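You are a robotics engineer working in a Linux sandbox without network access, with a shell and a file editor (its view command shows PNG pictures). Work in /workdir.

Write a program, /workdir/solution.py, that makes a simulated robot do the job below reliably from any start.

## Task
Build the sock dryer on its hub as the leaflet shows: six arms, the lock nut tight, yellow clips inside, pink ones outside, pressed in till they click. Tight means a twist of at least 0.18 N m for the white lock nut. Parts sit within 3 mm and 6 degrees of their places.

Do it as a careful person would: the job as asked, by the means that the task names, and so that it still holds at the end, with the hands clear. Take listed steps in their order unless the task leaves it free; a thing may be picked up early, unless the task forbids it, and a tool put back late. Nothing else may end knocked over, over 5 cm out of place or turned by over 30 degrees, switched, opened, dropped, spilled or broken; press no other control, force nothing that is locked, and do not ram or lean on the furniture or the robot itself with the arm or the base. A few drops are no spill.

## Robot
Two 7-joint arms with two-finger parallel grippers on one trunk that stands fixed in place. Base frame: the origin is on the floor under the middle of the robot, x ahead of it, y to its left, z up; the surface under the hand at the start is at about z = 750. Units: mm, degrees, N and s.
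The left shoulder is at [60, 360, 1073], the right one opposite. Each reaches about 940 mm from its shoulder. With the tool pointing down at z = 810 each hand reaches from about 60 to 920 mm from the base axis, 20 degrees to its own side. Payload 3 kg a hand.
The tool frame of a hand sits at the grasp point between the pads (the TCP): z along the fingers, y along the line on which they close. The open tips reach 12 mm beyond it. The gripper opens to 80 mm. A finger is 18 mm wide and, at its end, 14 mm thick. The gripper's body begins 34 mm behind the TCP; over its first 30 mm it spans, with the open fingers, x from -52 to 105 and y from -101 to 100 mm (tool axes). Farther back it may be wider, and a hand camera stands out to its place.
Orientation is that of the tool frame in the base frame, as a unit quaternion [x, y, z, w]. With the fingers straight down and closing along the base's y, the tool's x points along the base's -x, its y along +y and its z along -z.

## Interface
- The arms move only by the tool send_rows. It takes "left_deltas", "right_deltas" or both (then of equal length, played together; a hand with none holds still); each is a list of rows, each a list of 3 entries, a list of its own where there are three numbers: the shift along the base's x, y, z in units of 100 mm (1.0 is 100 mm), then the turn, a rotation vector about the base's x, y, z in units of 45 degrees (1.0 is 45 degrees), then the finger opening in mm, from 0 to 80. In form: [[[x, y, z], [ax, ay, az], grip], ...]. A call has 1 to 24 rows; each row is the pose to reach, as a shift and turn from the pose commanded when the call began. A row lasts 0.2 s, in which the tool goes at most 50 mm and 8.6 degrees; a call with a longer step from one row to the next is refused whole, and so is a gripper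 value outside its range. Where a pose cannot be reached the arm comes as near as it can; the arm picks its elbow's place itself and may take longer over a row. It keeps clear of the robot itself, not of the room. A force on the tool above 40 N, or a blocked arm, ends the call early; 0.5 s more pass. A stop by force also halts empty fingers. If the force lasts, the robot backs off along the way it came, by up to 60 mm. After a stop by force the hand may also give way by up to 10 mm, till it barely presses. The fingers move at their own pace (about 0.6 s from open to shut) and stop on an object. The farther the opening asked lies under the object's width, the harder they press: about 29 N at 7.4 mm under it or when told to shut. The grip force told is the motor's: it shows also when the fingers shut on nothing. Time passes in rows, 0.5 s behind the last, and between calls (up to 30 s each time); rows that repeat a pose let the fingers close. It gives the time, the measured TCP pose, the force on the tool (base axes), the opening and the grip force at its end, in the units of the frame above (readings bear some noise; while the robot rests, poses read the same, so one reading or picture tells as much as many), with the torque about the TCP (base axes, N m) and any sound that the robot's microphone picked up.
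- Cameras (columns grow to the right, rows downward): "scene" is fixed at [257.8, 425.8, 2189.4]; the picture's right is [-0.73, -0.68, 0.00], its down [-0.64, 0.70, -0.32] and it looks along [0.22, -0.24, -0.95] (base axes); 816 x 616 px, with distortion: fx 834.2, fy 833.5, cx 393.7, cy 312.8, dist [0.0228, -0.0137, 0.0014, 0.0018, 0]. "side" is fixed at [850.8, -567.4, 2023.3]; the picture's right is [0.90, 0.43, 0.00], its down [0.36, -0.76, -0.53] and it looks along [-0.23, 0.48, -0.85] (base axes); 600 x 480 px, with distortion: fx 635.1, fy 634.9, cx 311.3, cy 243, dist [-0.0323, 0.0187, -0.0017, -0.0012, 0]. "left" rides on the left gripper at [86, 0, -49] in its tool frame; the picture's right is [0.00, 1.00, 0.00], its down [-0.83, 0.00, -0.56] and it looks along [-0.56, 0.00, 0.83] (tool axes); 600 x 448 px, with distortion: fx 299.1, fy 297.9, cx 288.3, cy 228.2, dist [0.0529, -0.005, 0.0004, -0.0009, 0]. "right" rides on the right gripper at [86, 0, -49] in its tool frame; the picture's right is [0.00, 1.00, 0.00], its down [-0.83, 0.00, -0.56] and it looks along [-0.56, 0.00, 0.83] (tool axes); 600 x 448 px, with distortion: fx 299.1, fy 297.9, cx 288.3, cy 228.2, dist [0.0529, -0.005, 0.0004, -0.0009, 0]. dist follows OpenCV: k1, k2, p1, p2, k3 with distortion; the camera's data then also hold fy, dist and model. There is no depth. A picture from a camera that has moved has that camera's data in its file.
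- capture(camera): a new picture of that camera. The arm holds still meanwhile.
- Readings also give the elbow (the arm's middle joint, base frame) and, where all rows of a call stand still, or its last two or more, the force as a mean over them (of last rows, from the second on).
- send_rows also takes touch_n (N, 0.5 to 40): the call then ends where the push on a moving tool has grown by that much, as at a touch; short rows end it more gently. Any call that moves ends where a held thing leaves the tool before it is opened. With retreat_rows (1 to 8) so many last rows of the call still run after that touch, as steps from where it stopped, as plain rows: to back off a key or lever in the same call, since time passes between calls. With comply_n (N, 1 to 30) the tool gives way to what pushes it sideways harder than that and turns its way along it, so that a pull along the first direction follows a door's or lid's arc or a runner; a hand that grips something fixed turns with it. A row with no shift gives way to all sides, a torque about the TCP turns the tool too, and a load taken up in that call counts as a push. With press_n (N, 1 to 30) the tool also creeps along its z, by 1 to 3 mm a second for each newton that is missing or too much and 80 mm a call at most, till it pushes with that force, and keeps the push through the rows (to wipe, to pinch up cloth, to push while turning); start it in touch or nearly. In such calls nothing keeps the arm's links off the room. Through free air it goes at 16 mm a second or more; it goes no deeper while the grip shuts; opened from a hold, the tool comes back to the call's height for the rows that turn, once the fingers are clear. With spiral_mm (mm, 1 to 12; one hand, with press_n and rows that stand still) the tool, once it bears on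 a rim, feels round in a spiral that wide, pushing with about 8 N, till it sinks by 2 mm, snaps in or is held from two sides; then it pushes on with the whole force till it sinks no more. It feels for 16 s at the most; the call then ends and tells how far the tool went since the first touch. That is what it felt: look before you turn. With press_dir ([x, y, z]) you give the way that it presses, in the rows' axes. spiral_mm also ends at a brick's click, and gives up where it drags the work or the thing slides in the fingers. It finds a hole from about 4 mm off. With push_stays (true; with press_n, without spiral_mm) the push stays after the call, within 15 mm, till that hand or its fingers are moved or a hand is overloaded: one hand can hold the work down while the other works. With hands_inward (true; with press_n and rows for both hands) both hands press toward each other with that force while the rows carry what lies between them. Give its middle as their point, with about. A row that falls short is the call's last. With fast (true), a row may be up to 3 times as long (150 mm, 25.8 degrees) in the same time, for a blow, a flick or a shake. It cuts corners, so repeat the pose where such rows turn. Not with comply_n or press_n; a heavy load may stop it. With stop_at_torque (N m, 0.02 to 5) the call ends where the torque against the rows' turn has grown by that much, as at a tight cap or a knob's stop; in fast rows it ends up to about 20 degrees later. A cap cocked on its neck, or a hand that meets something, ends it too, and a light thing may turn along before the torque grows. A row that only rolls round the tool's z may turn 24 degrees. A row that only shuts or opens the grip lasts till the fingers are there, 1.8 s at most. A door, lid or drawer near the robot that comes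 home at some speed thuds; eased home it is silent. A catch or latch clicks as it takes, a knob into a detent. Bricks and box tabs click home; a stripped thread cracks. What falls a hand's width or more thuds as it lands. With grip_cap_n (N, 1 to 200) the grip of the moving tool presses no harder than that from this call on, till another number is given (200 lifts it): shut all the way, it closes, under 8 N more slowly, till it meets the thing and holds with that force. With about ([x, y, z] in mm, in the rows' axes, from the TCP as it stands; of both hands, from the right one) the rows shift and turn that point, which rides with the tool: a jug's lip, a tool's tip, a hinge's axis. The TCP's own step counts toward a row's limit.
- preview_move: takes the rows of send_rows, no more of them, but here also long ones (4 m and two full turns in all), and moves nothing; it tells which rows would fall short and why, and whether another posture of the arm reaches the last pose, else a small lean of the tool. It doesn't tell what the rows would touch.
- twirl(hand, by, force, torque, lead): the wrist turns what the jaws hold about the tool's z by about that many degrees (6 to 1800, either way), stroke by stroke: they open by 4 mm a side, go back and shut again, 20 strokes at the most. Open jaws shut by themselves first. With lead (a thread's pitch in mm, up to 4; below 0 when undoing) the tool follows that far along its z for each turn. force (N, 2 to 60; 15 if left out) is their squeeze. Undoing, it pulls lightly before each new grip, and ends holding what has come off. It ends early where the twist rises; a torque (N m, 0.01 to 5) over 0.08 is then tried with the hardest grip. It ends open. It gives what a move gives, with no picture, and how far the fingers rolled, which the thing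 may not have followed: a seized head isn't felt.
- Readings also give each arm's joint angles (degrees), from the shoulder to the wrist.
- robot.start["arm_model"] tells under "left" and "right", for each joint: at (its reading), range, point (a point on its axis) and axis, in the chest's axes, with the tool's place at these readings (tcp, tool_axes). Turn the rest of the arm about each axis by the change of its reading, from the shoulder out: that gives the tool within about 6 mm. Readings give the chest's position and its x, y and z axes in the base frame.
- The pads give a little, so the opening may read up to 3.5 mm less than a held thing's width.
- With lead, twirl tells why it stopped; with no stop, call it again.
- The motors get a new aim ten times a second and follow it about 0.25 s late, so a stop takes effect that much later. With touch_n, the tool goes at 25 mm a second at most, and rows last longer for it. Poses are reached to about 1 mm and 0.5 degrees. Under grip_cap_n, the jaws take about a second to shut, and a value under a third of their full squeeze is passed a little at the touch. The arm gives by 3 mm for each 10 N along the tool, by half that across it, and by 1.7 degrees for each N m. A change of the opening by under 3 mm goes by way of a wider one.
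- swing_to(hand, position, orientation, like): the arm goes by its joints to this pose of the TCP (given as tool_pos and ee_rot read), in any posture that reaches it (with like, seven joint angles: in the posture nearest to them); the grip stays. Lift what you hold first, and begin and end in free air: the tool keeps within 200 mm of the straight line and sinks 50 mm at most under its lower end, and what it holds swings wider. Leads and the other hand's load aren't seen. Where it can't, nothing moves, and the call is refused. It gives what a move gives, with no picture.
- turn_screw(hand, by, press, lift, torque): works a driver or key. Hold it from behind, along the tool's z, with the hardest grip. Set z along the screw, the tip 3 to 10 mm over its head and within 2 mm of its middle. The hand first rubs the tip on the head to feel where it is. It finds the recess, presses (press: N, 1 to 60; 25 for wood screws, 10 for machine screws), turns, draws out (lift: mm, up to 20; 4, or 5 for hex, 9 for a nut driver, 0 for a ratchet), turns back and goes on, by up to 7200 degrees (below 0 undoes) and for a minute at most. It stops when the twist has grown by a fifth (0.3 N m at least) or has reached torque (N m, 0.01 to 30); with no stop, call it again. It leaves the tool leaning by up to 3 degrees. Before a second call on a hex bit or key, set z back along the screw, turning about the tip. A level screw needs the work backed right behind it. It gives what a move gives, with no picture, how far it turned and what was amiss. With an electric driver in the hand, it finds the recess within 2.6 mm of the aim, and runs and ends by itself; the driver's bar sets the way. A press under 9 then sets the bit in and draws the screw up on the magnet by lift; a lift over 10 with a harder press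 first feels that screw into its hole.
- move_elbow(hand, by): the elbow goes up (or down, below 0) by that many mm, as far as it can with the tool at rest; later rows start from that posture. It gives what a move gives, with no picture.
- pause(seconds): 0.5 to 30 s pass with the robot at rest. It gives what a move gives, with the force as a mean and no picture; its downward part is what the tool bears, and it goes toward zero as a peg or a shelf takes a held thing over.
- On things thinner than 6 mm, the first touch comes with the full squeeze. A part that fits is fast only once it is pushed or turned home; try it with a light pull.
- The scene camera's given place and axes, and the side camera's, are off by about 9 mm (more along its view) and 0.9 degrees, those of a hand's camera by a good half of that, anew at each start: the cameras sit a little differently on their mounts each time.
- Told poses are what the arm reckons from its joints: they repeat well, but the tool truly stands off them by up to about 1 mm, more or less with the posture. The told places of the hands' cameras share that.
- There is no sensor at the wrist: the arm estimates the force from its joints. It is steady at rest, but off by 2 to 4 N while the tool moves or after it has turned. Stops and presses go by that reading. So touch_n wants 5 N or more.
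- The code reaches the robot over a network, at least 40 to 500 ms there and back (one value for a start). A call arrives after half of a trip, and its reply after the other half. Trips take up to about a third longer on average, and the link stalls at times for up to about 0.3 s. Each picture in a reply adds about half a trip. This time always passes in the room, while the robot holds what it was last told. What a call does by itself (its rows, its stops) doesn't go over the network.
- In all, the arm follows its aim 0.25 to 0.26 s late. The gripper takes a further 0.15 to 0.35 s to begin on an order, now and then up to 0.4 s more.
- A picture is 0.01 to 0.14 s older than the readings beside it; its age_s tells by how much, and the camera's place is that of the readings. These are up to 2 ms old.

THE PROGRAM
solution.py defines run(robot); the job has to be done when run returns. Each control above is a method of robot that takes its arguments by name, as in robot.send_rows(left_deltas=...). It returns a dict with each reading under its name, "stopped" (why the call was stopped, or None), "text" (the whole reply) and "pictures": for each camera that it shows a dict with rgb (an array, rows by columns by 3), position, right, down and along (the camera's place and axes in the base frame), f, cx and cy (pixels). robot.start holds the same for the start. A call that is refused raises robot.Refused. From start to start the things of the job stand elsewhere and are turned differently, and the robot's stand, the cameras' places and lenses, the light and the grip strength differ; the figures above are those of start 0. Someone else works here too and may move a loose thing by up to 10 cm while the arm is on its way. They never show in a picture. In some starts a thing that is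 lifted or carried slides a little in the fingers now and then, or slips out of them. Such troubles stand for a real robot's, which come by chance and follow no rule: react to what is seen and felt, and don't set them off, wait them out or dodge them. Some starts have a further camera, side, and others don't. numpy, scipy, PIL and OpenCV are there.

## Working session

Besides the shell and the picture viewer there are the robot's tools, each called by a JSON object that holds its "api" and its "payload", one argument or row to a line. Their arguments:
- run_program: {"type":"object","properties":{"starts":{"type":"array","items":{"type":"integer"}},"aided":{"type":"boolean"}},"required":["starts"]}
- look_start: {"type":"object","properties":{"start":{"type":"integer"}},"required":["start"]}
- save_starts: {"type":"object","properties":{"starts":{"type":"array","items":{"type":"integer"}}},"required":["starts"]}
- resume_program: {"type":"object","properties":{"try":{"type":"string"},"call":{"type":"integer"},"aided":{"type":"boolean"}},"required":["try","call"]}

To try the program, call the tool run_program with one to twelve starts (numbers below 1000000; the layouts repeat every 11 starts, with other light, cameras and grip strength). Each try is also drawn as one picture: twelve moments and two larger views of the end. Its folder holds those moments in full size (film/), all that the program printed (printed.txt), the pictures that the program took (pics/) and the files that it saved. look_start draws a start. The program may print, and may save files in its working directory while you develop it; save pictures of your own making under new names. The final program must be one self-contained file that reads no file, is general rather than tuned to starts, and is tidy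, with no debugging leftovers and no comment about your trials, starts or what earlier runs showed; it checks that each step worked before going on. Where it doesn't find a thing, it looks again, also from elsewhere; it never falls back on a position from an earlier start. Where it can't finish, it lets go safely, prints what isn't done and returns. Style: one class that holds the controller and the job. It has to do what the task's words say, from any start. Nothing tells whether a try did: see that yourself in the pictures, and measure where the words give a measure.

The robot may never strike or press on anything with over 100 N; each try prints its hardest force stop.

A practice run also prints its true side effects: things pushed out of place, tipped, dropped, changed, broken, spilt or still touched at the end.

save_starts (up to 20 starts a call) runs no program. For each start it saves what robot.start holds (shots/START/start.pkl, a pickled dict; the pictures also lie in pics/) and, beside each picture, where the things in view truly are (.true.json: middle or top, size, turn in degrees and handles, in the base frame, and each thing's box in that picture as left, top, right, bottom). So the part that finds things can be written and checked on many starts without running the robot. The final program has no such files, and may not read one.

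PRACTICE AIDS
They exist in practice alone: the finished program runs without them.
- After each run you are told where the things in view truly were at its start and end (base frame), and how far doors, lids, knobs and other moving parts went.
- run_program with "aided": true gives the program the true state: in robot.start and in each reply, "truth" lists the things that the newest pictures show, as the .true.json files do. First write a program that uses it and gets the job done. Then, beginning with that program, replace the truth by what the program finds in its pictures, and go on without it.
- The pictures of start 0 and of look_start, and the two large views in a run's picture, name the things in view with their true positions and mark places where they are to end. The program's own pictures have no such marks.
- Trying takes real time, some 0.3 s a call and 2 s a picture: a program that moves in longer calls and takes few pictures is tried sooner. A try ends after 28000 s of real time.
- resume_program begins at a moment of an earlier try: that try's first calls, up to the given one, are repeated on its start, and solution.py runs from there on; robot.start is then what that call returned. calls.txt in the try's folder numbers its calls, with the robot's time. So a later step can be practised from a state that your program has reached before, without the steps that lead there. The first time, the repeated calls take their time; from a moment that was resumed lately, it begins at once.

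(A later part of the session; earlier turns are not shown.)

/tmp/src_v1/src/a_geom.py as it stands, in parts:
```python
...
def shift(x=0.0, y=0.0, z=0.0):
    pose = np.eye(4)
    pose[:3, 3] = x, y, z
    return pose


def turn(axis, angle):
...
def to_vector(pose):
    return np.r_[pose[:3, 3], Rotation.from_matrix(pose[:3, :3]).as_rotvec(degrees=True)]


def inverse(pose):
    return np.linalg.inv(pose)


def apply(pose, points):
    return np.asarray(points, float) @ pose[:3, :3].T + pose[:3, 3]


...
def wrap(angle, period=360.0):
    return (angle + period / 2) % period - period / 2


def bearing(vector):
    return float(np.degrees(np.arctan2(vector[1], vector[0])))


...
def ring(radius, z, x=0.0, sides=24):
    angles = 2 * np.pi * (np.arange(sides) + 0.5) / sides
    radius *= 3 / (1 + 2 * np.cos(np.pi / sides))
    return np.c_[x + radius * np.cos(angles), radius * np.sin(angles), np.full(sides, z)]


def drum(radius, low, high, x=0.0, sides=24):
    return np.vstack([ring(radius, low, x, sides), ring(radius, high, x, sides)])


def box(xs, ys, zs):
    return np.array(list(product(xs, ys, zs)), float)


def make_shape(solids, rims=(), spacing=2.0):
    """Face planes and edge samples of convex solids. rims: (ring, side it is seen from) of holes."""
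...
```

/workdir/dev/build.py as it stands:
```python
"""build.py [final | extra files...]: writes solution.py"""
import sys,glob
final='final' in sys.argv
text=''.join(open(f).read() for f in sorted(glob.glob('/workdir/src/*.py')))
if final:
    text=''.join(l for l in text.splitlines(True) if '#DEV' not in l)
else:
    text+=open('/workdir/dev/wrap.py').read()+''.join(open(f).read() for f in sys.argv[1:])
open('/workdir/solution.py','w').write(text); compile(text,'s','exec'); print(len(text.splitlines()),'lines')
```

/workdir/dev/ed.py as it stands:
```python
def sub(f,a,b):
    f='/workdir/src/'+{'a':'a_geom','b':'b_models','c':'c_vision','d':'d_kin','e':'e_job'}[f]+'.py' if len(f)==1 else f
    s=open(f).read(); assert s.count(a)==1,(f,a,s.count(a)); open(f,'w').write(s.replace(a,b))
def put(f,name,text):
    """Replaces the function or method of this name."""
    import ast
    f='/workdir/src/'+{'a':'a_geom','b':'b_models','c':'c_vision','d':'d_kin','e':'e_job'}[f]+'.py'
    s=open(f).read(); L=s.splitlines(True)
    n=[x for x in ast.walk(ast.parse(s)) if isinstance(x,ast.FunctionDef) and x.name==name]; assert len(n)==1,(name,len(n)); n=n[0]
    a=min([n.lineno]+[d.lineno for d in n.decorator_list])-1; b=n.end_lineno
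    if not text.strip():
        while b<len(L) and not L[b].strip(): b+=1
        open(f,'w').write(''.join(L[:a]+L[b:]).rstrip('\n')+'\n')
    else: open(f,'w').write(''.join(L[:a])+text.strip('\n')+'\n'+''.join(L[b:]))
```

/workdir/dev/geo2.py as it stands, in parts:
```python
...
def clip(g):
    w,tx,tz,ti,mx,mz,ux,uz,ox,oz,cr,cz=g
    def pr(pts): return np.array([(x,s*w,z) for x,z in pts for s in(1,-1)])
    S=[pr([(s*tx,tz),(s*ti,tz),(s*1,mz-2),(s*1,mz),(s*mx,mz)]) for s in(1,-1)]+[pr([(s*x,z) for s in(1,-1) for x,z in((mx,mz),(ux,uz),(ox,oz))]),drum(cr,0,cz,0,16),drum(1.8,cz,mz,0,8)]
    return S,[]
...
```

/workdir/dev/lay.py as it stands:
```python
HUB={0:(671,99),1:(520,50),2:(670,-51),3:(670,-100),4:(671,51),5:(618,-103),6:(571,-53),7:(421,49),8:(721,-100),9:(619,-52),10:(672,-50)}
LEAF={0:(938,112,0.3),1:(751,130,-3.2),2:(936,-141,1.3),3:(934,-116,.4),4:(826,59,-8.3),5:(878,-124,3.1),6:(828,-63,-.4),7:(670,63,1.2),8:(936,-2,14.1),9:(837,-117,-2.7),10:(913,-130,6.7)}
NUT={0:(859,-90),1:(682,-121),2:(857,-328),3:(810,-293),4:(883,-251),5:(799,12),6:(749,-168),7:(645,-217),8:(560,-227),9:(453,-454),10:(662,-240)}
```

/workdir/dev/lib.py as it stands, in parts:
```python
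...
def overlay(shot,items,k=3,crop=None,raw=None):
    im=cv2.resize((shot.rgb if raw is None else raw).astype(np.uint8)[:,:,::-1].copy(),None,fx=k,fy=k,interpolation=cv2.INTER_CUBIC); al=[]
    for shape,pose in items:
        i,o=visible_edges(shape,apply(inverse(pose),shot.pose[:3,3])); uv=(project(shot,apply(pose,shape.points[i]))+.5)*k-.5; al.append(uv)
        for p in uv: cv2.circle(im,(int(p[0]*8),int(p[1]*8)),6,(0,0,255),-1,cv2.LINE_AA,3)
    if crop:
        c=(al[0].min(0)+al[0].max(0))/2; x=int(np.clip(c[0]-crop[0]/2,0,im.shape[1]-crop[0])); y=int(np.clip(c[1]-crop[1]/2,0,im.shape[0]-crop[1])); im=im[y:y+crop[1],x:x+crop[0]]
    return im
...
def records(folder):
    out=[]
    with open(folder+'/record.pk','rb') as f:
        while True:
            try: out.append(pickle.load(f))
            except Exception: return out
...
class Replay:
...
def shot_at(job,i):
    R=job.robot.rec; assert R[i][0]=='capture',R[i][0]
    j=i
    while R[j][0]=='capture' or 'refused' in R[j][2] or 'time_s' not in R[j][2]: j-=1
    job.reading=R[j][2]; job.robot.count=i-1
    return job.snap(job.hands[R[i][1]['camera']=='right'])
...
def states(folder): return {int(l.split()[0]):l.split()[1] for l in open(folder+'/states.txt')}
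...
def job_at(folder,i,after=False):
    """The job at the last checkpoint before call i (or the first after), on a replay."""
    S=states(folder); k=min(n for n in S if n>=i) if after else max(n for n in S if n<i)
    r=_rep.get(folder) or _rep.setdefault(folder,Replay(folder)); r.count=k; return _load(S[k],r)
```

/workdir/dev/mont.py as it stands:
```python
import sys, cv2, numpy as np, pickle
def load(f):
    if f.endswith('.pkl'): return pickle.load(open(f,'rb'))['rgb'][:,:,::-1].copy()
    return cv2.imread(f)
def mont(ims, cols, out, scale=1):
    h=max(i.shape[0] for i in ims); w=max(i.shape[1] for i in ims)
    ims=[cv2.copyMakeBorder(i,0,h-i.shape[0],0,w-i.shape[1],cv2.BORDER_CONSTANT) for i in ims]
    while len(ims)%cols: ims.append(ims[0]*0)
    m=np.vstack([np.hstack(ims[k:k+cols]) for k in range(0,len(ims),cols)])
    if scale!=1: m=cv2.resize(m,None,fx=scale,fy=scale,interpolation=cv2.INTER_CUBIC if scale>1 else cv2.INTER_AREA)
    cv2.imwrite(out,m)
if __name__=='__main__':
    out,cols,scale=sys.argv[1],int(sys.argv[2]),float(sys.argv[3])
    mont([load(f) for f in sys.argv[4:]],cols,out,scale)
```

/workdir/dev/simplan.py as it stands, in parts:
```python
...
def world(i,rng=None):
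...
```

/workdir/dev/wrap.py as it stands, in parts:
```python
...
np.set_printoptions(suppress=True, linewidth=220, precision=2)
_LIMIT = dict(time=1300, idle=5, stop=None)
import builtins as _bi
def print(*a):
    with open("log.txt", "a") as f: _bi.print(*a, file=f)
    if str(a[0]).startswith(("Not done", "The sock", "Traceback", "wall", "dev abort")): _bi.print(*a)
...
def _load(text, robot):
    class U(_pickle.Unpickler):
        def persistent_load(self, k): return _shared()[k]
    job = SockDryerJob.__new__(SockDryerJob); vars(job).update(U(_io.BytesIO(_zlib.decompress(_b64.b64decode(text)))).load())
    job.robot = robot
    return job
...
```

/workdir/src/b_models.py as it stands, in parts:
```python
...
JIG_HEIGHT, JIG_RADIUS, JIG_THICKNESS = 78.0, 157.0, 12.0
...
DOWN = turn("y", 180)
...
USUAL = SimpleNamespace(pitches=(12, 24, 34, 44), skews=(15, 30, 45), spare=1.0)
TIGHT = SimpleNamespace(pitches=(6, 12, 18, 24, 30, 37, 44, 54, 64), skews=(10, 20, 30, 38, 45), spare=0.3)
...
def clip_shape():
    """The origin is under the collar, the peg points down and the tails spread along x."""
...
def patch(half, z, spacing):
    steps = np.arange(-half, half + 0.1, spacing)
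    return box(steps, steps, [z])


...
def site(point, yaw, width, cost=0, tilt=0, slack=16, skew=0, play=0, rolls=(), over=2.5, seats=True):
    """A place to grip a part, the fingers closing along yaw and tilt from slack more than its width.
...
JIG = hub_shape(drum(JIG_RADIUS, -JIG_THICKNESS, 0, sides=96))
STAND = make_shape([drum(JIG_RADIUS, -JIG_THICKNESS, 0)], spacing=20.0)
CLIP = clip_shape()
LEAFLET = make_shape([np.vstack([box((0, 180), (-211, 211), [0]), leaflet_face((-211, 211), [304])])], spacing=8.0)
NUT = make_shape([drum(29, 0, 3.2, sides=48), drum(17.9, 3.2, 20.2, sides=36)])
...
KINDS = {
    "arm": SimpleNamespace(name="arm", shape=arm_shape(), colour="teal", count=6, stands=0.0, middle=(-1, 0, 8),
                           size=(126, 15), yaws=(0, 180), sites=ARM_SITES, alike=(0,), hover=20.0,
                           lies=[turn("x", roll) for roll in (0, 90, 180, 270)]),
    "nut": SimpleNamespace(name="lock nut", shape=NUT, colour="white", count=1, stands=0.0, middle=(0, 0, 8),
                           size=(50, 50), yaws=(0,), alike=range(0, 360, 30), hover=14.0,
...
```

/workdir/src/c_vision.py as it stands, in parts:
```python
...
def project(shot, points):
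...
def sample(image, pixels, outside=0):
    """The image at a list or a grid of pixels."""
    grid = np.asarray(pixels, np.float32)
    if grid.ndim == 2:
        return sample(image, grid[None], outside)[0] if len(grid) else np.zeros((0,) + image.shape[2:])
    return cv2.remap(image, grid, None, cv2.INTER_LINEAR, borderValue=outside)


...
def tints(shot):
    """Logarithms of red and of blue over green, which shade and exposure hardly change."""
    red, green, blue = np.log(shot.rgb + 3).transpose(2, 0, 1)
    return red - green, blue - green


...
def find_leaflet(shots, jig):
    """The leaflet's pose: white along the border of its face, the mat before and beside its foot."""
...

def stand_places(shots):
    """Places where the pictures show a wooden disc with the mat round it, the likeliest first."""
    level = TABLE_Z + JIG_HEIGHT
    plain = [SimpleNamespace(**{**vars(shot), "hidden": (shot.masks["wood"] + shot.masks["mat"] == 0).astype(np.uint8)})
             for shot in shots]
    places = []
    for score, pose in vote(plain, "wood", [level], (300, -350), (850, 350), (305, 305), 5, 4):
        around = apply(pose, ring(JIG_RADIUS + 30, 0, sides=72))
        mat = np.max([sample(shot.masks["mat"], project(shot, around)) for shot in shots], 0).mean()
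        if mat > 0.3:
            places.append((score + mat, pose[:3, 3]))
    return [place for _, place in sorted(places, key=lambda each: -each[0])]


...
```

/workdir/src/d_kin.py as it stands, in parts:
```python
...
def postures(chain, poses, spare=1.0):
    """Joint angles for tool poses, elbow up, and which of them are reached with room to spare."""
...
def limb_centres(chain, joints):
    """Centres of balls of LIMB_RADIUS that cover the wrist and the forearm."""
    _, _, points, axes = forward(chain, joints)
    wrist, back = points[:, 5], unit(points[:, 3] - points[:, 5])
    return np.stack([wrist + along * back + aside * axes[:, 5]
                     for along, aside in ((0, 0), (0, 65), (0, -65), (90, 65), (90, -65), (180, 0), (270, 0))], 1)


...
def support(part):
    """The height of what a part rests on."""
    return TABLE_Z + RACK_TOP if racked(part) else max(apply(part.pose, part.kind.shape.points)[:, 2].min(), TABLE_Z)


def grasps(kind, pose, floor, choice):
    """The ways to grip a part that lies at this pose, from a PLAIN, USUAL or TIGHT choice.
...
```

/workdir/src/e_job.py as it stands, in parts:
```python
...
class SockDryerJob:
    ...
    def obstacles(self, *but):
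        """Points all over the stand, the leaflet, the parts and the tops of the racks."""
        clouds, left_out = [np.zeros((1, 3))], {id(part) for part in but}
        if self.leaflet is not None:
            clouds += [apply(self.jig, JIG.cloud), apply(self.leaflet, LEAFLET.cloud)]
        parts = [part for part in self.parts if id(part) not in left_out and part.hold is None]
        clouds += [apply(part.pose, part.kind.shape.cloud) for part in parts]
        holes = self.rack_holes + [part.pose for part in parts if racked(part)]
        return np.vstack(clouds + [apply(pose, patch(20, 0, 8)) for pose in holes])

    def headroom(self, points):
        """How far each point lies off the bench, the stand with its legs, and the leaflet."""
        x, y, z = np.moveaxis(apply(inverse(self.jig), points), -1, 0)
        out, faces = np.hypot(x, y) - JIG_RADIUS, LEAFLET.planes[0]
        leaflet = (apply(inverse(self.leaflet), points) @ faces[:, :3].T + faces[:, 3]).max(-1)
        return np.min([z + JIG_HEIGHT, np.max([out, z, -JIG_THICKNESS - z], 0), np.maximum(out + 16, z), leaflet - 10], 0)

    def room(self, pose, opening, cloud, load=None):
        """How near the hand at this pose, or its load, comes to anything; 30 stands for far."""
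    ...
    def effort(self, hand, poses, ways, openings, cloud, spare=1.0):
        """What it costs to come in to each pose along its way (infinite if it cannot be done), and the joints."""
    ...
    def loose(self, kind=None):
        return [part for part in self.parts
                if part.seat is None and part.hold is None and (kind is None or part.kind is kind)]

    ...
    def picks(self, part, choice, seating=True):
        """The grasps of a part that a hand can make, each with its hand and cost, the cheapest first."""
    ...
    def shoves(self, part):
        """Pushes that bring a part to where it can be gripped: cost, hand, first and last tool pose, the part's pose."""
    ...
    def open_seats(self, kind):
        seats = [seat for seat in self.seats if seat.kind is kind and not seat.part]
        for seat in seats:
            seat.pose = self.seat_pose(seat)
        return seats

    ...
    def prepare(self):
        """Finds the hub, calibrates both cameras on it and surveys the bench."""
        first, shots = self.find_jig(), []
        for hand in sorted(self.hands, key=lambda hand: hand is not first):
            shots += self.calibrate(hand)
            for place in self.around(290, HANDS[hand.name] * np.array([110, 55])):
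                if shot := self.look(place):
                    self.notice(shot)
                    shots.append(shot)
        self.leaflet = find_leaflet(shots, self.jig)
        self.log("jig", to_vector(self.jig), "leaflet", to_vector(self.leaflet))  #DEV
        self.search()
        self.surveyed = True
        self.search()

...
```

View /workdir/v/a.png

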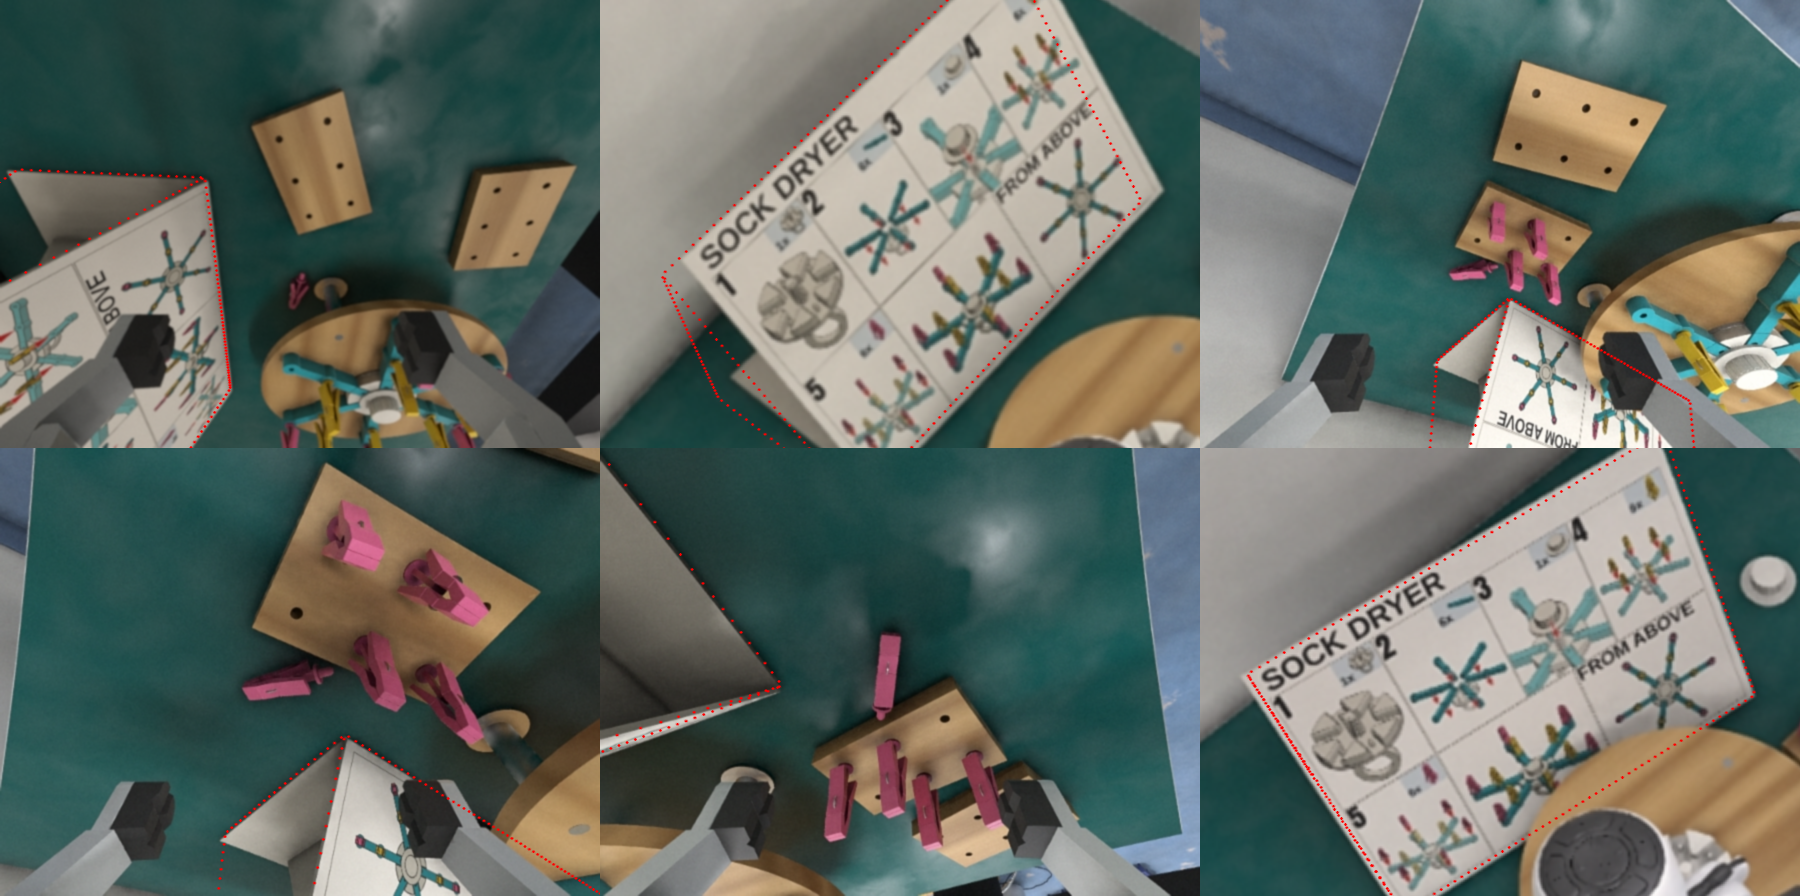

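```bash
cd /workdir; python3 - <<'EOF'
exec(open('dev/ed.py').read())
sub('e','''        return np.min([z + JIG_HEIGHT, np.max([out, z, -JIG_THICKNESS - z], 0), np.maximum(out + 16, z), leaflet - 10], 0)
''','''        plate, legs = np.max([out, z, -JIG_THICKNESS - z], 0), np.maximum(out + 16, z)
        return np.min([z + JIG_HEIGHT, plate, legs, leaflet - 5], 0)
''')
EOF
cat > dev/t18.py <<'EOF'
exec(open('dev/lib.py').read())
job=job_at('runs/012_start9',500); job.leaflet=shift(835.7,-113.8,750)@turn('z',-2.7)
part=job.loose()[0]; print(to_vector(part.pose),apply(part.pose,part.kind.middle),support(part))
cloud=job.obstacles(); G=list(grasps(part.kind,part.pose,support(part),TIGHT)); print(len(G))
R=np.array([job.room(g.pose,g.opening,cloud) for g in G]); R2=np.array([job.room(g.pose,g.opening,job.obstacles(part)) for g in G]); print((R>.6).sum(),(R2>.6).sum())
for k in np.argsort(-R2)[:25]:
    g=G[k]; out=[]
    for h in job.hands:
        J,ok=postures(h.chain,[g.pose],.3); c=limb_centres(h.chain,J); out+=[bool(ok[0]),J[0].round().astype(int).tolist(),round(job.headroom(c).min())]
    print(g.site.point,g.site.axis.round(1),'tw',g.twist,'z',g.pose[:3,2].round(2),'room',R[k].round(1),R2[k].round(1),out[3:], out[0])
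t=time.time(); print(len(job.picks(part,TIGHT,False)),time.time()-t); t=time.time(); print(len([o for o in job.shoves(part) if np.isfinite(o[0])]),time.time()-t)
EOF
python3 dev/t18.py
```

```text
[ 722.39 -182.72  756.95   14.09  122.24  119.44] [ 728.31 -156.38  756.3 ] 750.0
570
0 0
(0, 0, 22.5) [ 0.  0. -1.] tw 10 z [-0.56  0.21 -0.8 ] room -3.4 -3.4 [False, [10, 84, 4, 39, 15, 104, 34], 61] False
(0, 0, 35) [1. 0. 0.] tw 38 z [-0.35  0.73 -0.59] room -8.5 -8.5 [True, [5, 68, 0, 62, 50, 81, 48], 114] False
(0, 0, 35) [1. 0. 0.] tw 38 z [-0.26  0.54 -0.8 ] room -8.6 -8.6 [True, [9, 59, 0, 73, 39, 66, 52], 108] False
(0, 0, 35) [1. 0. 0.] tw 38 z [-0.26  0.54 -0.8 ] room -8.6 -8.6 [True, [9, 59, 0, 73, 39, 66, -128], 108] False
(0, 0, 35) [1. 0. 0.] tw 38 z [-0.3   0.63 -0.72] room -8.6 -8.6 [True, [8, 62, 0, 69, 44, 72, 50], 124] False
(0, 0, 22.5) [ 0.  0. -1.] tw 10 z [-0.47  0.17 -0.87] room -9.3 -9.3 [True, [12, 72, 0, 46, 16, 88, 31], 143] False
(0, 0, 22.5) [ 0.  0. -1.] tw 10 z [-0.47  0.17 -0.87] room -10.8 -10.8 [True, [12, 72, 0, 46, 16, 88, -149], 143] False
(0, 0, 35) [1. 0. 0.] tw 30 z [-0.27  0.86 -0.44] room -12.1 -12.1 [True, [3, 68, 0, 65, 62, 82, 46], 121] False
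(0, 0, 35) [1. 0. 0.] tw 30 z [-0.25  0.77 -0.59] room -12.6 -12.6 [True, [6, 63, 0, 71, 56, 73, 48], 109] False
(0, 0, 35) [1. 0. 0.] tw 30 z [-0.21  0.66 -0.72] room -12.8 -12.8 [True, [8, 59, 0, 76, 49, 65, 51], 114] False
(0, 0, 22.5) [ 0.  0. -1.] tw 0 z [-0.59  0.11 -0.8 ] room -13.0 -13.0 [False, [11, 89, 5, 39, 10, 114, 27], 16] False
(0, 0, 22.5) [ 0.  0. -1.] tw 10 z [-0.38  0.14 -0.91] room -14.6 -14.6 [True, [13, 64, 0, 60, 13, 77, 31], 149] False
(0, 0, 22.5) [ 0.  0. -1.] tw 10 z [-0.38  0.14 -0.91] room -14.6 -14.6 [True, [13, 64, 0, 59, 13, 77, -149], 149] False
(0, 0, 35) [1. 0. 0.] tw 38 z [-0.22  0.45 -0.87] room -14.9 -14.9 [True, [11, 57, 0, 77, 34, 60, -125], 118] False
(0, 0, 35) [1. 0. 0.] tw 38 z [-0.22  0.45 -0.87] room -14.9 -14.9 [True, [11, 57, 0, 77, 34, 60, 55], 118] False
(0, 0, 35) [1. 0. 0.] tw 20 z [-0.12  0.89 -0.44] room -15.2 -15.2 [True, [4, 62, 0, 77, 70, 73, 44], 118] False
(0, 0, 35) [1. 0. 0.] tw 20 z [-0.11  0.8  -0.59] room -15.7 -15.7 [True, [6, 58, 0, 80, 63, 65, 48], 109] False
(0, 0, 8) [1. 0. 0.] tw 0 z [ 0.19  0.88 -0.44] room -15.7 -15.7 [True, [4, 53, 0, 94, 89, 59, 38], 111] False
(0, 0, 35) [1. 0. 0.] tw 30 z [-0.19  0.57 -0.8 ] room -16.0 -16.0 [True, [10, 56, 0, 79, 44, 60, 55], 105] False
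(0, 0, 35) [1. 0. 0.] tw 30 z [-0.19  0.57 -0.8 ] room -16.0 -16.0 [True, [10, 57, 0, 79, 44, 60, -125], 105] False
(0, 0, 35) [1. 0. 0.] tw 38 z [-0.39  0.81 -0.44] room -18.1 -18.1 [True, [3, 75, 0, 52, 56, 91, 48], 117] False
(0, 0, 22.5) [ 0.  0. -1.] tw 10 z [-0.29  0.1  -0.95] room -18.9 -18.9 [True, [14, 59, 0, 69, 10, 67, 32], 152] False
(0, 0, 22.5) [ 0.  0. -1.] tw 10 z [-0.29  0.1  -0.95] room -18.9 -18.9 [True, [14, 59, 0, 69, 10, 67, -148], 152] False
(0, 0, 35) [1. 0. 0.] tw 38 z [-0.18  0.36 -0.91] room -19.3 -19.3 [True, [13, 55, 0, 79, 29, 55, 59], 125] False
(0, 0, 35) [1. 0. 0.] tw 38 z [-0.18  0.36 -0.91] room -19.3 -19.3 [True, [13, 55, 0, 79, 29, 55, -121], 125] False
0 1.0369014739990234
0 16.840786695480347
```

```bash
cd /workdir; cat > dev/t19.py <<'EOF'
exec(open('dev/lib.py').read())
for f in sorted(glob.glob('/tmp/leaf_011*.pk')):
    jig,first,shots=pickle.load(open(f,'rb'))
    g=patch(160,0,1.).reshape(321,321,3)+jig[:3,3]; acc=[]
    for s in shots:
        s.rgb=s.rgb.astype(np.float32); px=project(s,g); b=sample(tints(s)[1],px); b[sample(s.hidden,px,1)>0]=np.nan; acc.append(b)
    m=np.nanmedian(acc,0); r=np.linalg.norm(g[...,:2]-jig[:2,3],axis=2); M=((m>np.nanmedian(m)+.22)&(r>60)&(r<150)).astype(np.uint8)
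    n,l,st,c=cv2.connectedComponentsWithStats(M)
    print(f[-6:],round(bearing(jig[:,0])),[(int(a),round(np.hypot(*(p-160)),1),round(bearing(p[::-1]-160))) for a,p in zip(st[1:,4],c[1:]) if a>15])
job=job_at('runs/012_start9',413); ims=[]
for i in (413,415,417):
    s=shot_at(job,i); P=shift(*job.jig[:3,3])@turn('z',-60)@shift(124)
    ims.append(overlay(s,[(make_shape([drum(20,-78,-75),drum(6,-75,-12)]),P)],3,(600,500)))
mont(ims,3,'v/a.png',1)
EOF
python3 dev/t19.py 2>/dev/null
```

```text
t11.pk 30 [(86, np.float64(124.8), 180), (61, np.float64(124.9), -60), (63, np.float64(124.7), 60)]
t12.pk -30 [(90, np.float64(124.7), 180), (66, np.float64(124.8), -60), (71, np.float64(124.8), 60)]
t13.pk 30 [(81, np.float64(124.6), -180), (64, np.float64(124.9), -60), (63, np.float64(124.8), 60)]
t14.pk 30 [(91, np.float64(124.9), -180), (65, np.float64(124.7), -60), (65, np.float64(125.0), 60)]
t15.pk 30 [(88, np.float64(124.5), 180), (63, np.float64(125.0), -60), (67, np.float64(124.8), 60)]
t16.pk 30 [(86, np.float64(124.9), -180), (62, np.float64(124.7), -60), (66, np.float64(124.6), 60)]
t17.pk 30 [(90, np.float64(124.7), 180), (65, np.float64(124.7), -60), (66, np.float64(124.8), 60)]
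t18.pk 30 [(87, np.float64(124.6), -180), (63, np.float64(124.8), -60), (73, np.float64(124.8), 60)]
t19.pk 35 [(84, np.float64(124.7), 180), (63, np.float64(124.8), -60), (68, np.float64(124.9), 60)]
t20.pk 30 [(85, np.float64(124.6), 180), (65, np.float64(124.9), -60), (66, np.float64(124.9), 60)]
t21.pk 30 [(88, np.float64(124.8), -180), (66, np.float64(124.6), -60), (65, np.float64(124.8), 60)]
rt3.pk 30 [(79, np.float64(124.6), -180), (66, np.float64(124.9), -60), (62, np.float64(124.9), 60)]
```

View /workdir/v/a.png

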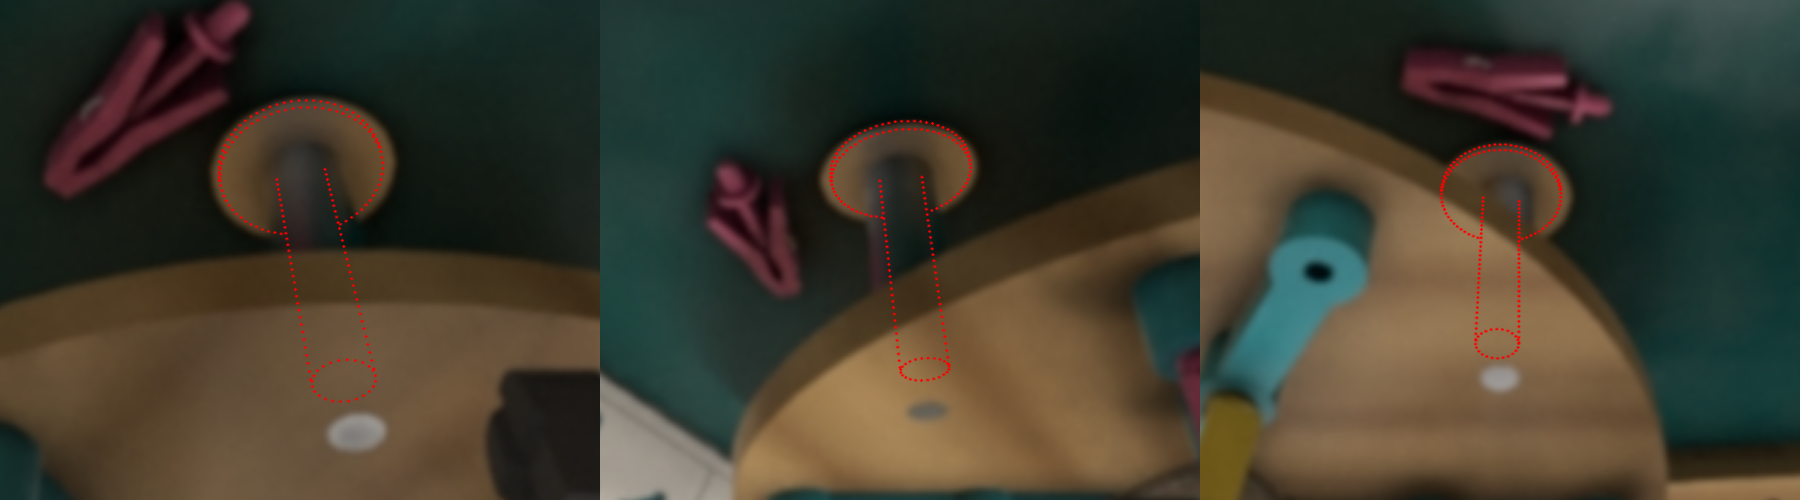

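```bash
cd /workdir; python3 - <<'EOF'
exec(open('dev/ed.py').read())
sub('e','''        plate, legs = np.max([out, z, -JIG_THICKNESS - z], 0), np.maximum(out + 16, z)
        return np.min([z + JIG_HEIGHT, plate, legs, leaflet - 5], 0)
''','''        return np.min([z + JIG_HEIGHT, np.max([out, z, -JIG_THICKNESS - z], 0), leaflet - 5], 0)
''')
sub('e','the bench, the stand with its legs, and the leaflet','the bench, the stand\'s top and the leaflet')
sub('e','clouds += [apply(self.jig, JIG.cloud), apply','clouds += [apply(self.jig, JIG.cloud), apply(self.jig, LEGS.cloud), apply')
sub('b','CLIP = clip_shape()\n','''LEG_TOPS = np.array([turn("z", angle) @ shift(125) for angle in (30, 150, 270)])
LEGS = make_shape([apply(top, drum(radius, -JIG_HEIGHT, high)) for top in LEG_TOPS
                   for radius, high in ((8.5, -JIG_THICKNESS), (22, 3 - JIG_HEIGHT))], spacing=5.0)
CLIP = clip_shape()
''')
sub('c','def stand_places(shots):','''def find_legs(shots, jig):
    """The stand's pose, turned on by one slot if that is where the screws of its legs show in the wood."""
    return min((jig, jig @ turn("z", 60)), key=lambda pose: sum(
        sample(shot.masks["wood"] + shot.hidden - shot.masks["white"], project(shot, (pose @ LEG_TOPS)[:, :3, 3]), 1)
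        .clip(-1, 1).sum() for shot in shots))


def stand_places(shots):''')
sub('e','''        self.leaflet = find_leaflet(shots, self.jig)
''','''        self.jig = self.hub = find_legs(shots, self.jig)
        self.leaflet = find_leaflet(shots, self.jig)
''')
put('c','find_legs','''
def find_legs(shots, jig):
    """The stand's pose, turned on by one slot if that is where the screws of its legs show in the wood."""
    def contrast(pose):
        spots = np.array([apply(pose @ top, np.vstack([(0, 0, 0), ring(10, 0, sides=6)])) for top in LEG_TOPS])
        wood = np.concatenate([sample(shot.masks["wood"], project(shot, spots)) for shot in shots])
        return np.maximum(wood[:, 1:].min(1) - wood[:, 0], 0).sum()

    return max(jig, jig @ turn("z", 60), key=contrast)
''')
EOF
cat > dev/t20.py <<'EOF'
exec(open('dev/lib.py').read())
for d in sys.argv[1:]:
    R=records(d); S=states(d); k=min(n for n in S if n>0); job=_load(S[k],Replay(d))
    shots=[shot_at(job,i) for i in [i for i in range(k) if R[i][0]=='capture'][1:13]]
    def contrast(pose):
        spots = np.array([apply(pose @ top, np.vstack([(0, 0, 0), ring(10, 0, sides=6)])) for top in LEG_TOPS])
        wood = np.concatenate([sample(shot.masks["wood"], project(shot, spots)) for shot in shots])
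        return np.maximum(wood[:, 1:].min(1) - wood[:, 0], 0).sum()
    j=find_legs(shots,job.jig); print(d,round(bearing(j[:,0]))%120,contrast(j),contrast(j@turn('z',60)))
EOF
python3 dev/t20.py runs/011_start1[1-6] runs/012*
cat > dev/mc.py <<'EOF'
"""mc.py KIND N0 N1 R0 R1: can a part that lies near the rim be gripped or pushed?"""
import sys; A=sys.argv; __name__='x'; exec(open('/workdir/dev/simplan.py').read())
def scene(name,n,r0,r1):
    rng=np.random.default_rng(n); job=world(n%11); kind=KINDS[name]; job.log=lambda *a:None
    k=rng.integers(kind.count); order=rng.permutation(6)
    for nm,kd in KINDS.items():
        S=job.open_seats(kd); S=[S[i] for i in order if i<len(S)]
        for s,p in list(zip(S,job.loose(kd)))[:k if kd is kind else 6]:
            if kd.stands: job.rack_holes.append(p.pose)
            p.pose,p.seat,s.part=s.pose if nm!='nut' else job.jig@shift(z=15.5),s,p
        if kd is kind: break
    p=job.loose(kind)[0]; b=bearing(p.pose[:3,3]-job.jig[:3,3]); p.astray=True
    if kind.stands: job.rack_holes.append(p.pose)
    cloud=job.obstacles(p)
    while True:
        r,a,lie=rng.uniform(r0,r1),b+rng.normal(0,45),(rng.integers(1,3) if kind.stands else rng.integers(len(kind.lies)))
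        R=turn('z',rng.uniform(0,360))@kind.lies[lie]@shift(*np.negative(kind.middle)); p.pose=shift(*(job.jig[:3,3]+apply(turn('z',a),(r,0,0)))[:2],750-apply(R,kind.shape.points)[:,2].min())@R
        pts=apply(p.pose,kind.shape.cloud)
        if job.headroom(pts+[0,0,3]).min()>0 and cKDTree(cloud[cloud[:,2]<790,:2]).query(pts[:,:2])[0].min()>5: return job,p,r,a,lie
if len(A)>1:
  for n in range(int(A[2]),int(A[3])):
    job,p,r,a,lie=scene(A[1],n,float(A[4]),float(A[5])); t=time.time()
    P=job.picks(p,USUAL,False) or job.picks(p,TIGHT,False); res='pick' if P else 'shove' if any(np.isfinite(o[0]) for o in job.shoves(p)) else 'NONE'
    m=apply(p.pose,p.kind.middle); L=apply(inverse(job.leaflet),m)
    print(n,'L%d'%(n%11),res,'r %.0f a %.0f lie %d'%(r,wrap(a),lie),'axis %.0f'%wrap(bearing(p.pose[:,2 if p.kind.stands else 0])-a),'leaflet',L[:2].round(),'at',m[:2].round(),'%.0fs'%(time.time()-t),flush=True)
EOF
(timeout 500 python3 dev/mc.py pink 0 30 120 200 > /tmp/m1.txt &); timeout 500 python3 dev/mc.py yellow 30 60 120 200 > /tmp/m2.txt; sleep 20; sort -k5 -n /tmp/m1.txt /tmp/m2.txt
```

```text
runs/011_start11 30 25.0 0.0
runs/011_start12 30 21.84375 0.0
runs/011_start13 30 23.25 0.0
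runs/011_start14 30 23.1875 0.0
runs/011_start15 30 23.0 0.0
runs/011_start16 30 22.757812 0.0
runs/012_start1 30 22.0 0.0
runs/012_start4 30 23.0 0.0
runs/012_start6 30 25.0 0.0
runs/012_start9 30 23.992188 0.0
13 L2 NONE r 120 a -106 lie 1 axis 119 leaflet [-299.  -19.] at [ 637. -167.] 21s
52 L8 NONE r 121 a -155 lie 2 axis 118 leaflet [-351.  -66.] at [ 611. -151.] 26s
24 L2 NONE r 122 a -122 lie 1 axis 47 leaflet [-331.   -6.] at [ 605. -155.] 26s
5 L5 NONE r 124 a -5 lie 1 axis 150 leaflet [-136.   18.] at [ 741. -113.] 13s
20 L9 pick r 126 a -109 lie 2 axis -1 leaflet [-257.  -66.] at [ 578. -171.] 4s
2 L2 NONE r 127 a -2 lie 2 axis 69 leaflet [-137.   90.] at [797. -55.] 4s
35 L2 NONE r 128 a -121 lie 2 axis -75 leaflet [-333.  -12.] at [ 604. -160.] 35s
53 L9 NONE r 128 a -91 lie 2 axis 25 leaflet [-216.  -74.] at [ 618. -180.] 19s
58 L3 pick r 131 a -148 lie 2 axis -20 leaflet [-375.  -52.] at [ 559. -170.] 4s
11 L0 NONE r 132 a -93 lie 1 axis 28 leaflet [-274. -143.] at [665. -33.] 25s
12 L1 NONE r 134 a -1 lie 1 axis 152 leaflet [-92. -88.] at [654.  47.] 20s
26 L4 NONE r 134 a -19 lie 1 axis 111 leaflet [-21. -54.] at [798.   9.] 3s
16 L5 pick r 135 a -112 lie 2 axis 1 leaflet [-316.  -87.] at [ 567. -228.] 3s
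59 L4 NONE r 135 a -132 lie 2 axis 122 leaflet [-227. -143.] at [581. -50.] 36s
1 L1 NONE r 136 a -94 lie 1 axis -86 leaflet [-228. -229.] at [510. -86.] 36s
21 L10 NONE r 136 a -40 lie 2 axis 116 leaflet [-137.    8.] at [ 776. -138.] 11s
33 L0 NONE r 136 a -92 lie 2 axis 179 leaflet [-272. -148.] at [667. -37.] 25s
55 L0 pick r 138 a -160 lie 1 axis -37 leaflet [-397.  -58.] at [541.  51.] 7s
29 L7 pick r 141 a -74 lie 2 axis -145 leaflet [-212. -145.] at [461. -86.] 5s
43 L10 NONE r 142 a -137 lie 2 axis -71 leaflet [-344.   23.] at [ 568. -147.] 34s
27 L5 pick r 143 a -150 lie 1 axis -154 leaflet [-387.  -29.] at [ 493. -174.] 1s
57 L2 NONE r 143 a -86 lie 1 axis 170 leaflet [-258.  -47.] at [ 679. -194.] 13s
7 L7 pick r 144 a -121 lie 2 axis 57 leaflet [-326. -131.] at [347. -74.] 1s
19 L8 pick r 145 a -132 lie 1 axis -37 leaflet [-352. -124.] at [ 625. -208.] 1s
37 L4 NONE r 146 a -95 lie 2 axis 88 leaflet [-144. -176.] at [658. -94.] 26s
15 L4 NONE r 148 a -145 lie 1 axis 46 leaflet [-260. -131.] at [550. -33.] 34s
23 L1 pick r 148 a -98 lie 1 axis 171 leaflet [-238. -240.] at [500. -97.] 1s
17 L6 pick r 149 a -152 lie 1 axis -144 leaflet [-389.  -62.] at [ 439. -123.] 3s
38 L5 NONE r 152 a -145 lie 1 axis -159 leaflet [-387.  -46.] at [ 494. -190.] 35s
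3 L3 pick r 154 a -113 lie 1 axis 7 leaflet [-325. -124.] at [ 610. -242.] 1s
34 L1 NONE r 159 a -137 lie 2 axis 94 leaflet [-335. -208.] at [405. -59.] 33s
41 L8 pick r 161 a -171 lie 1 axis -55 leaflet [-393.  -28.] at [ 562. -124.] 1s
56 L1 NONE r 164 a -46 lie 2 axis -95 leaflet [-107. -205.] at [633. -68.] 25s
39 L6 pick r 166 a -94 lie 1 axis 59 leaflet [-268. -158.] at [ 559. -219.] 0s
54 L10 pick r 166 a -149 lie 2 axis 30 leaflet [-382.   40.] at [ 529. -135.] 4s
45 L1 pick r 168 a -146 lie 2 axis 28 leaflet [-360. -194.] at [381. -43.] 1s
4 L4 NONE r 169 a -79 lie 1 axis -82 leaflet [ -97. -190.] at [ 702. -115.] 17s
6 L6 pick r 171 a -30 lie 2 axis 149 leaflet [-108.  -75.] at [ 719. -138.] 1s
22 L0 NONE r 172 a 1 lie 1 axis -145 leaflet [-95.  -8.] at [843. 103.] 3s
50 L6 pick r 172 a -87 lie 1 axis -163 leaflet [-246. -163.] at [ 581. -224.] 1s
31 L9 NONE r 174 a -108 lie 1 axis 37 leaflet [-268. -113.] at [ 564. -217.] 16s
32 L10 pick r 175 a 166 lie 1 axis 93 leaflet [-393.  171.] at [503.  -6.] 1s
40 L7 pick r 175 a -154 lie 1 axis -125 leaflet [-408.  -82.] at [263. -27.] 0s
42 L9 pick r 176 a 143 lie 2 axis 131 leaflet [-366.  154.] at [479.  54.] 1s
48 L4 NONE r 176 a -111 lie 2 axis -36 leaflet [-192. -201.] at [ 607. -112.] 29s
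9 L9 pick r 177 a -96 lie 2 axis 67 leaflet [-231. -122.] at [ 600. -228.] 1s
0 L0 pick r 178 a -100 lie 2 axis 34 leaflet [-300. -187.] at [639. -76.] 1s
25 L3 NONE r 183 a 16 lie 1 axis 170 leaflet [-88.  68.] at [845. -48.] 2s
30 L8 NONE r 183 a -16 lie 2 axis 134 leaflet [ -75. -135.] at [ 896. -151.] 2s
51 L7 pick r 183 a -158 lie 1 axis -29 leaflet [-420.  -75.] at [252. -21.] 1s
8 L8 pick r 183 a -172 lie 1 axis -121 leaflet [-414.  -24.] at [ 540. -126.] 1s
10 L10 pick r 187 a -41 lie 1 axis -65 leaflet [-104.  -31.] at [ 813. -173.] 0s
14 L3 shove r 189 a -109 lie 1 axis -66 leaflet [-327. -160.] at [ 608. -278.] 5s
44 L0 pick r 189 a -122 lie 1 axis -84 leaflet [-367. -171.] at [571. -61.] 1s
36 L3 pick r 190 a -164 lie 2 axis -144 leaflet [-447.  -32.] at [ 487. -151.] 1s
46 L2 pick r 195 a -179 lie 2 axis 98 leaflet [-459.   95.] at [475. -56.] 1s
49 L5 NONE r 195 a -107 lie 1 axis 23 leaflet [-324. -148.] at [ 563. -290.] 17s
28 L6 pick r 196 a -47 lie 1 axis -120 leaflet [-123. -135.] at [ 704. -197.] 1s
47 L3 pick r 197 a -174 lie 1 axis 156 leaflet [-460.   -3.] at [ 474. -122.] 1s
18 L7 pick r 198 a -35 lie 1 axis 177 leaflet [ -89. -125.] at [583. -64.] 1s
```

```bash
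cd /workdir; cat > dev/mc2.py <<'EOF'
import sys; B=sys.argv; sys.argv=['x']; exec(open('/workdir/dev/mc.py').read())
name=B[1]
L=list(product(range(0,360,15),(-54,-48,-42,-34,-24,-12,0,12,24),(-18,-9,0,9,18)))
leans=np.array([turn('z',y)@DOWN@turn('y',-p)@turn('x',r) for y,p,r in L])
print((leans[0]@[106,0,-49,1]))
tips=box((-9,9),(-14,14),[12])@leans[:,:3,:3].transpose(0,2,1); low=np.array([t[t[:,2]<t[:,2].min()+.5].mean(0) for t in tips])
for l in open(B[2]):
    if 'NONE' not in l: continue
    job,p,r,a,lie=scene(name,int(l.split()[0]),120,200); out=[]
    for clear in (0,1):
        if clear:
            for q in job.loose(p.kind):
                if q is not p: job.rack_holes.append(q.pose); job.parts=[x for x in job.parts if x is not q]
            out.append(len(job.picks(p,TIGHT,False)))
        cloud=job.obstacles(p); n=0
        for z in (10,28,48):
            top=apply(p.pose,(0,0,z))+[0,0,6]; T=leans.copy(); T[:,:3,3]=top-low
            n+=sum(np.isfinite(job.effort(h,T,-30*T[:,:3,2],np.zeros(len(T)),cloud,.3)[0]).sum() for h in job.hands)
        out.append(int(n))
    print(l.strip(),out,flush=True)
EOF
sed -i 's/turn(.y.,-p)/turn("y",p)/' dev/mc2.py; (timeout 550 python3 dev/mc2.py pink /tmp/m1.txt > /tmp/n1.txt &); timeout 550 python3 dev/mc2.py yellow /tmp/m2.txt > /tmp/n2.txt; sleep 5; sort -k5 -n /tmp/n1.txt /tmp/n2.txt
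```

```text
[-100.01  -15.14  -58.36    1.  ]
[-100.01  -15.14  -58.36    1.  ]
13 L2 NONE r 120 a -106 lie 1 axis 119 leaflet [-299.  -19.] at [ 637. -167.] 21s [0, 0, 0]
52 L8 NONE r 121 a -155 lie 2 axis 118 leaflet [-351.  -66.] at [ 611. -151.] 26s [0, 0, 0]
24 L2 NONE r 122 a -122 lie 1 axis 47 leaflet [-331.   -6.] at [ 605. -155.] 26s [0, 0, 0]
5 L5 NONE r 124 a -5 lie 1 axis 150 leaflet [-136.   18.] at [ 741. -113.] 13s [0, 0, 0]
2 L2 NONE r 127 a -2 lie 2 axis 69 leaflet [-137.   90.] at [797. -55.] 4s [0, 0, 0]
35 L2 NONE r 128 a -121 lie 2 axis -75 leaflet [-333.  -12.] at [ 604. -160.] 35s [0, 0, 0]
53 L9 NONE r 128 a -91 lie 2 axis 25 leaflet [-216.  -74.] at [ 618. -180.] 19s [0, 0, 0]
11 L0 NONE r 132 a -93 lie 1 axis 28 leaflet [-274. -143.] at [665. -33.] 25s [0, 2, 0]
12 L1 NONE r 134 a -1 lie 1 axis 152 leaflet [-92. -88.] at [654.  47.] 20s [0, 0, 0]
26 L4 NONE r 134 a -19 lie 1 axis 111 leaflet [-21. -54.] at [798.   9.] 3s [0, 0, 0]
59 L4 NONE r 135 a -132 lie 2 axis 122 leaflet [-227. -143.] at [581. -50.] 36s [0, 0, 0]
1 L1 NONE r 136 a -94 lie 1 axis -86 leaflet [-228. -229.] at [510. -86.] 36s [0, 0, 0]
21 L10 NONE r 136 a -40 lie 2 axis 116 leaflet [-137.    8.] at [ 776. -138.] 11s [0, 0, 0]
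33 L0 NONE r 136 a -92 lie 2 axis 179 leaflet [-272. -148.] at [667. -37.] 25s [0, 0, 0]
43 L10 NONE r 142 a -137 lie 2 axis -71 leaflet [-344.   23.] at [ 568. -147.] 34s [0, 0, 0]
57 L2 NONE r 143 a -86 lie 1 axis 170 leaflet [-258.  -47.] at [ 679. -194.] 13s [0, 0, 0]
37 L4 NONE r 146 a -95 lie 2 axis 88 leaflet [-144. -176.] at [658. -94.] 26s [0, 0, 0]
15 L4 NONE r 148 a -145 lie 1 axis 46 leaflet [-260. -131.] at [550. -33.] 34s [8, 0, 8]
38 L5 NONE r 152 a -145 lie 1 axis -159 leaflet [-387.  -46.] at [ 494. -190.] 35s [2, 6, 13]
34 L1 NONE r 159 a -137 lie 2 axis 94 leaflet [-335. -208.] at [405. -59.] 33s [1, 0, 8]
56 L1 NONE r 164 a -46 lie 2 axis -95 leaflet [-107. -205.] at [633. -68.] 25s [34, 0, 34]
4 L4 NONE r 169 a -79 lie 1 axis -82 leaflet [ -97. -190.] at [ 702. -115.] 17s [17, 0, 22]
22 L0 NONE r 172 a 1 lie 1 axis -145 leaflet [-95.  -8.] at [843. 103.] 3s [0, 0, 0]
31 L9 NONE r 174 a -108 lie 1 axis 37 leaflet [-268. -113.] at [ 564. -217.] 16s [17, 3, 101]
48 L4 NONE r 176 a -111 lie 2 axis -36 leaflet [-192. -201.] at [ 607. -112.] 29s [9, 7, 46]
25 L3 NONE r 183 a 16 lie 1 axis 170 leaflet [-88.  68.] at [845. -48.] 2s [0, 0, 0]
30 L8 NONE r 183 a -16 lie 2 axis 134 leaflet [ -75. -135.] at [ 896. -151.] 2s [0, 0, 0]
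49 L5 NONE r 195 a -107 lie 1 axis 23 leaflet [-324. -148.] at [ 563. -290.] 17s [0, 0, 29]
```

```bash
cd /workdir; sed -i 's/_LIMIT = dict(time=1300, idle=5, stop=None)/_LIMIT = dict(time=2200, idle=7, stop=None)/' dev/wrap.py; python3 dev/build.py; rm -rf dev/old/src_v2; cp -r src dev/old/src_v2; du -sh runs; df -h . | tail -1
```

```text
2011 lines
1.9G	runs
/dev/vda        252G  4.9G   77G   6% /
```

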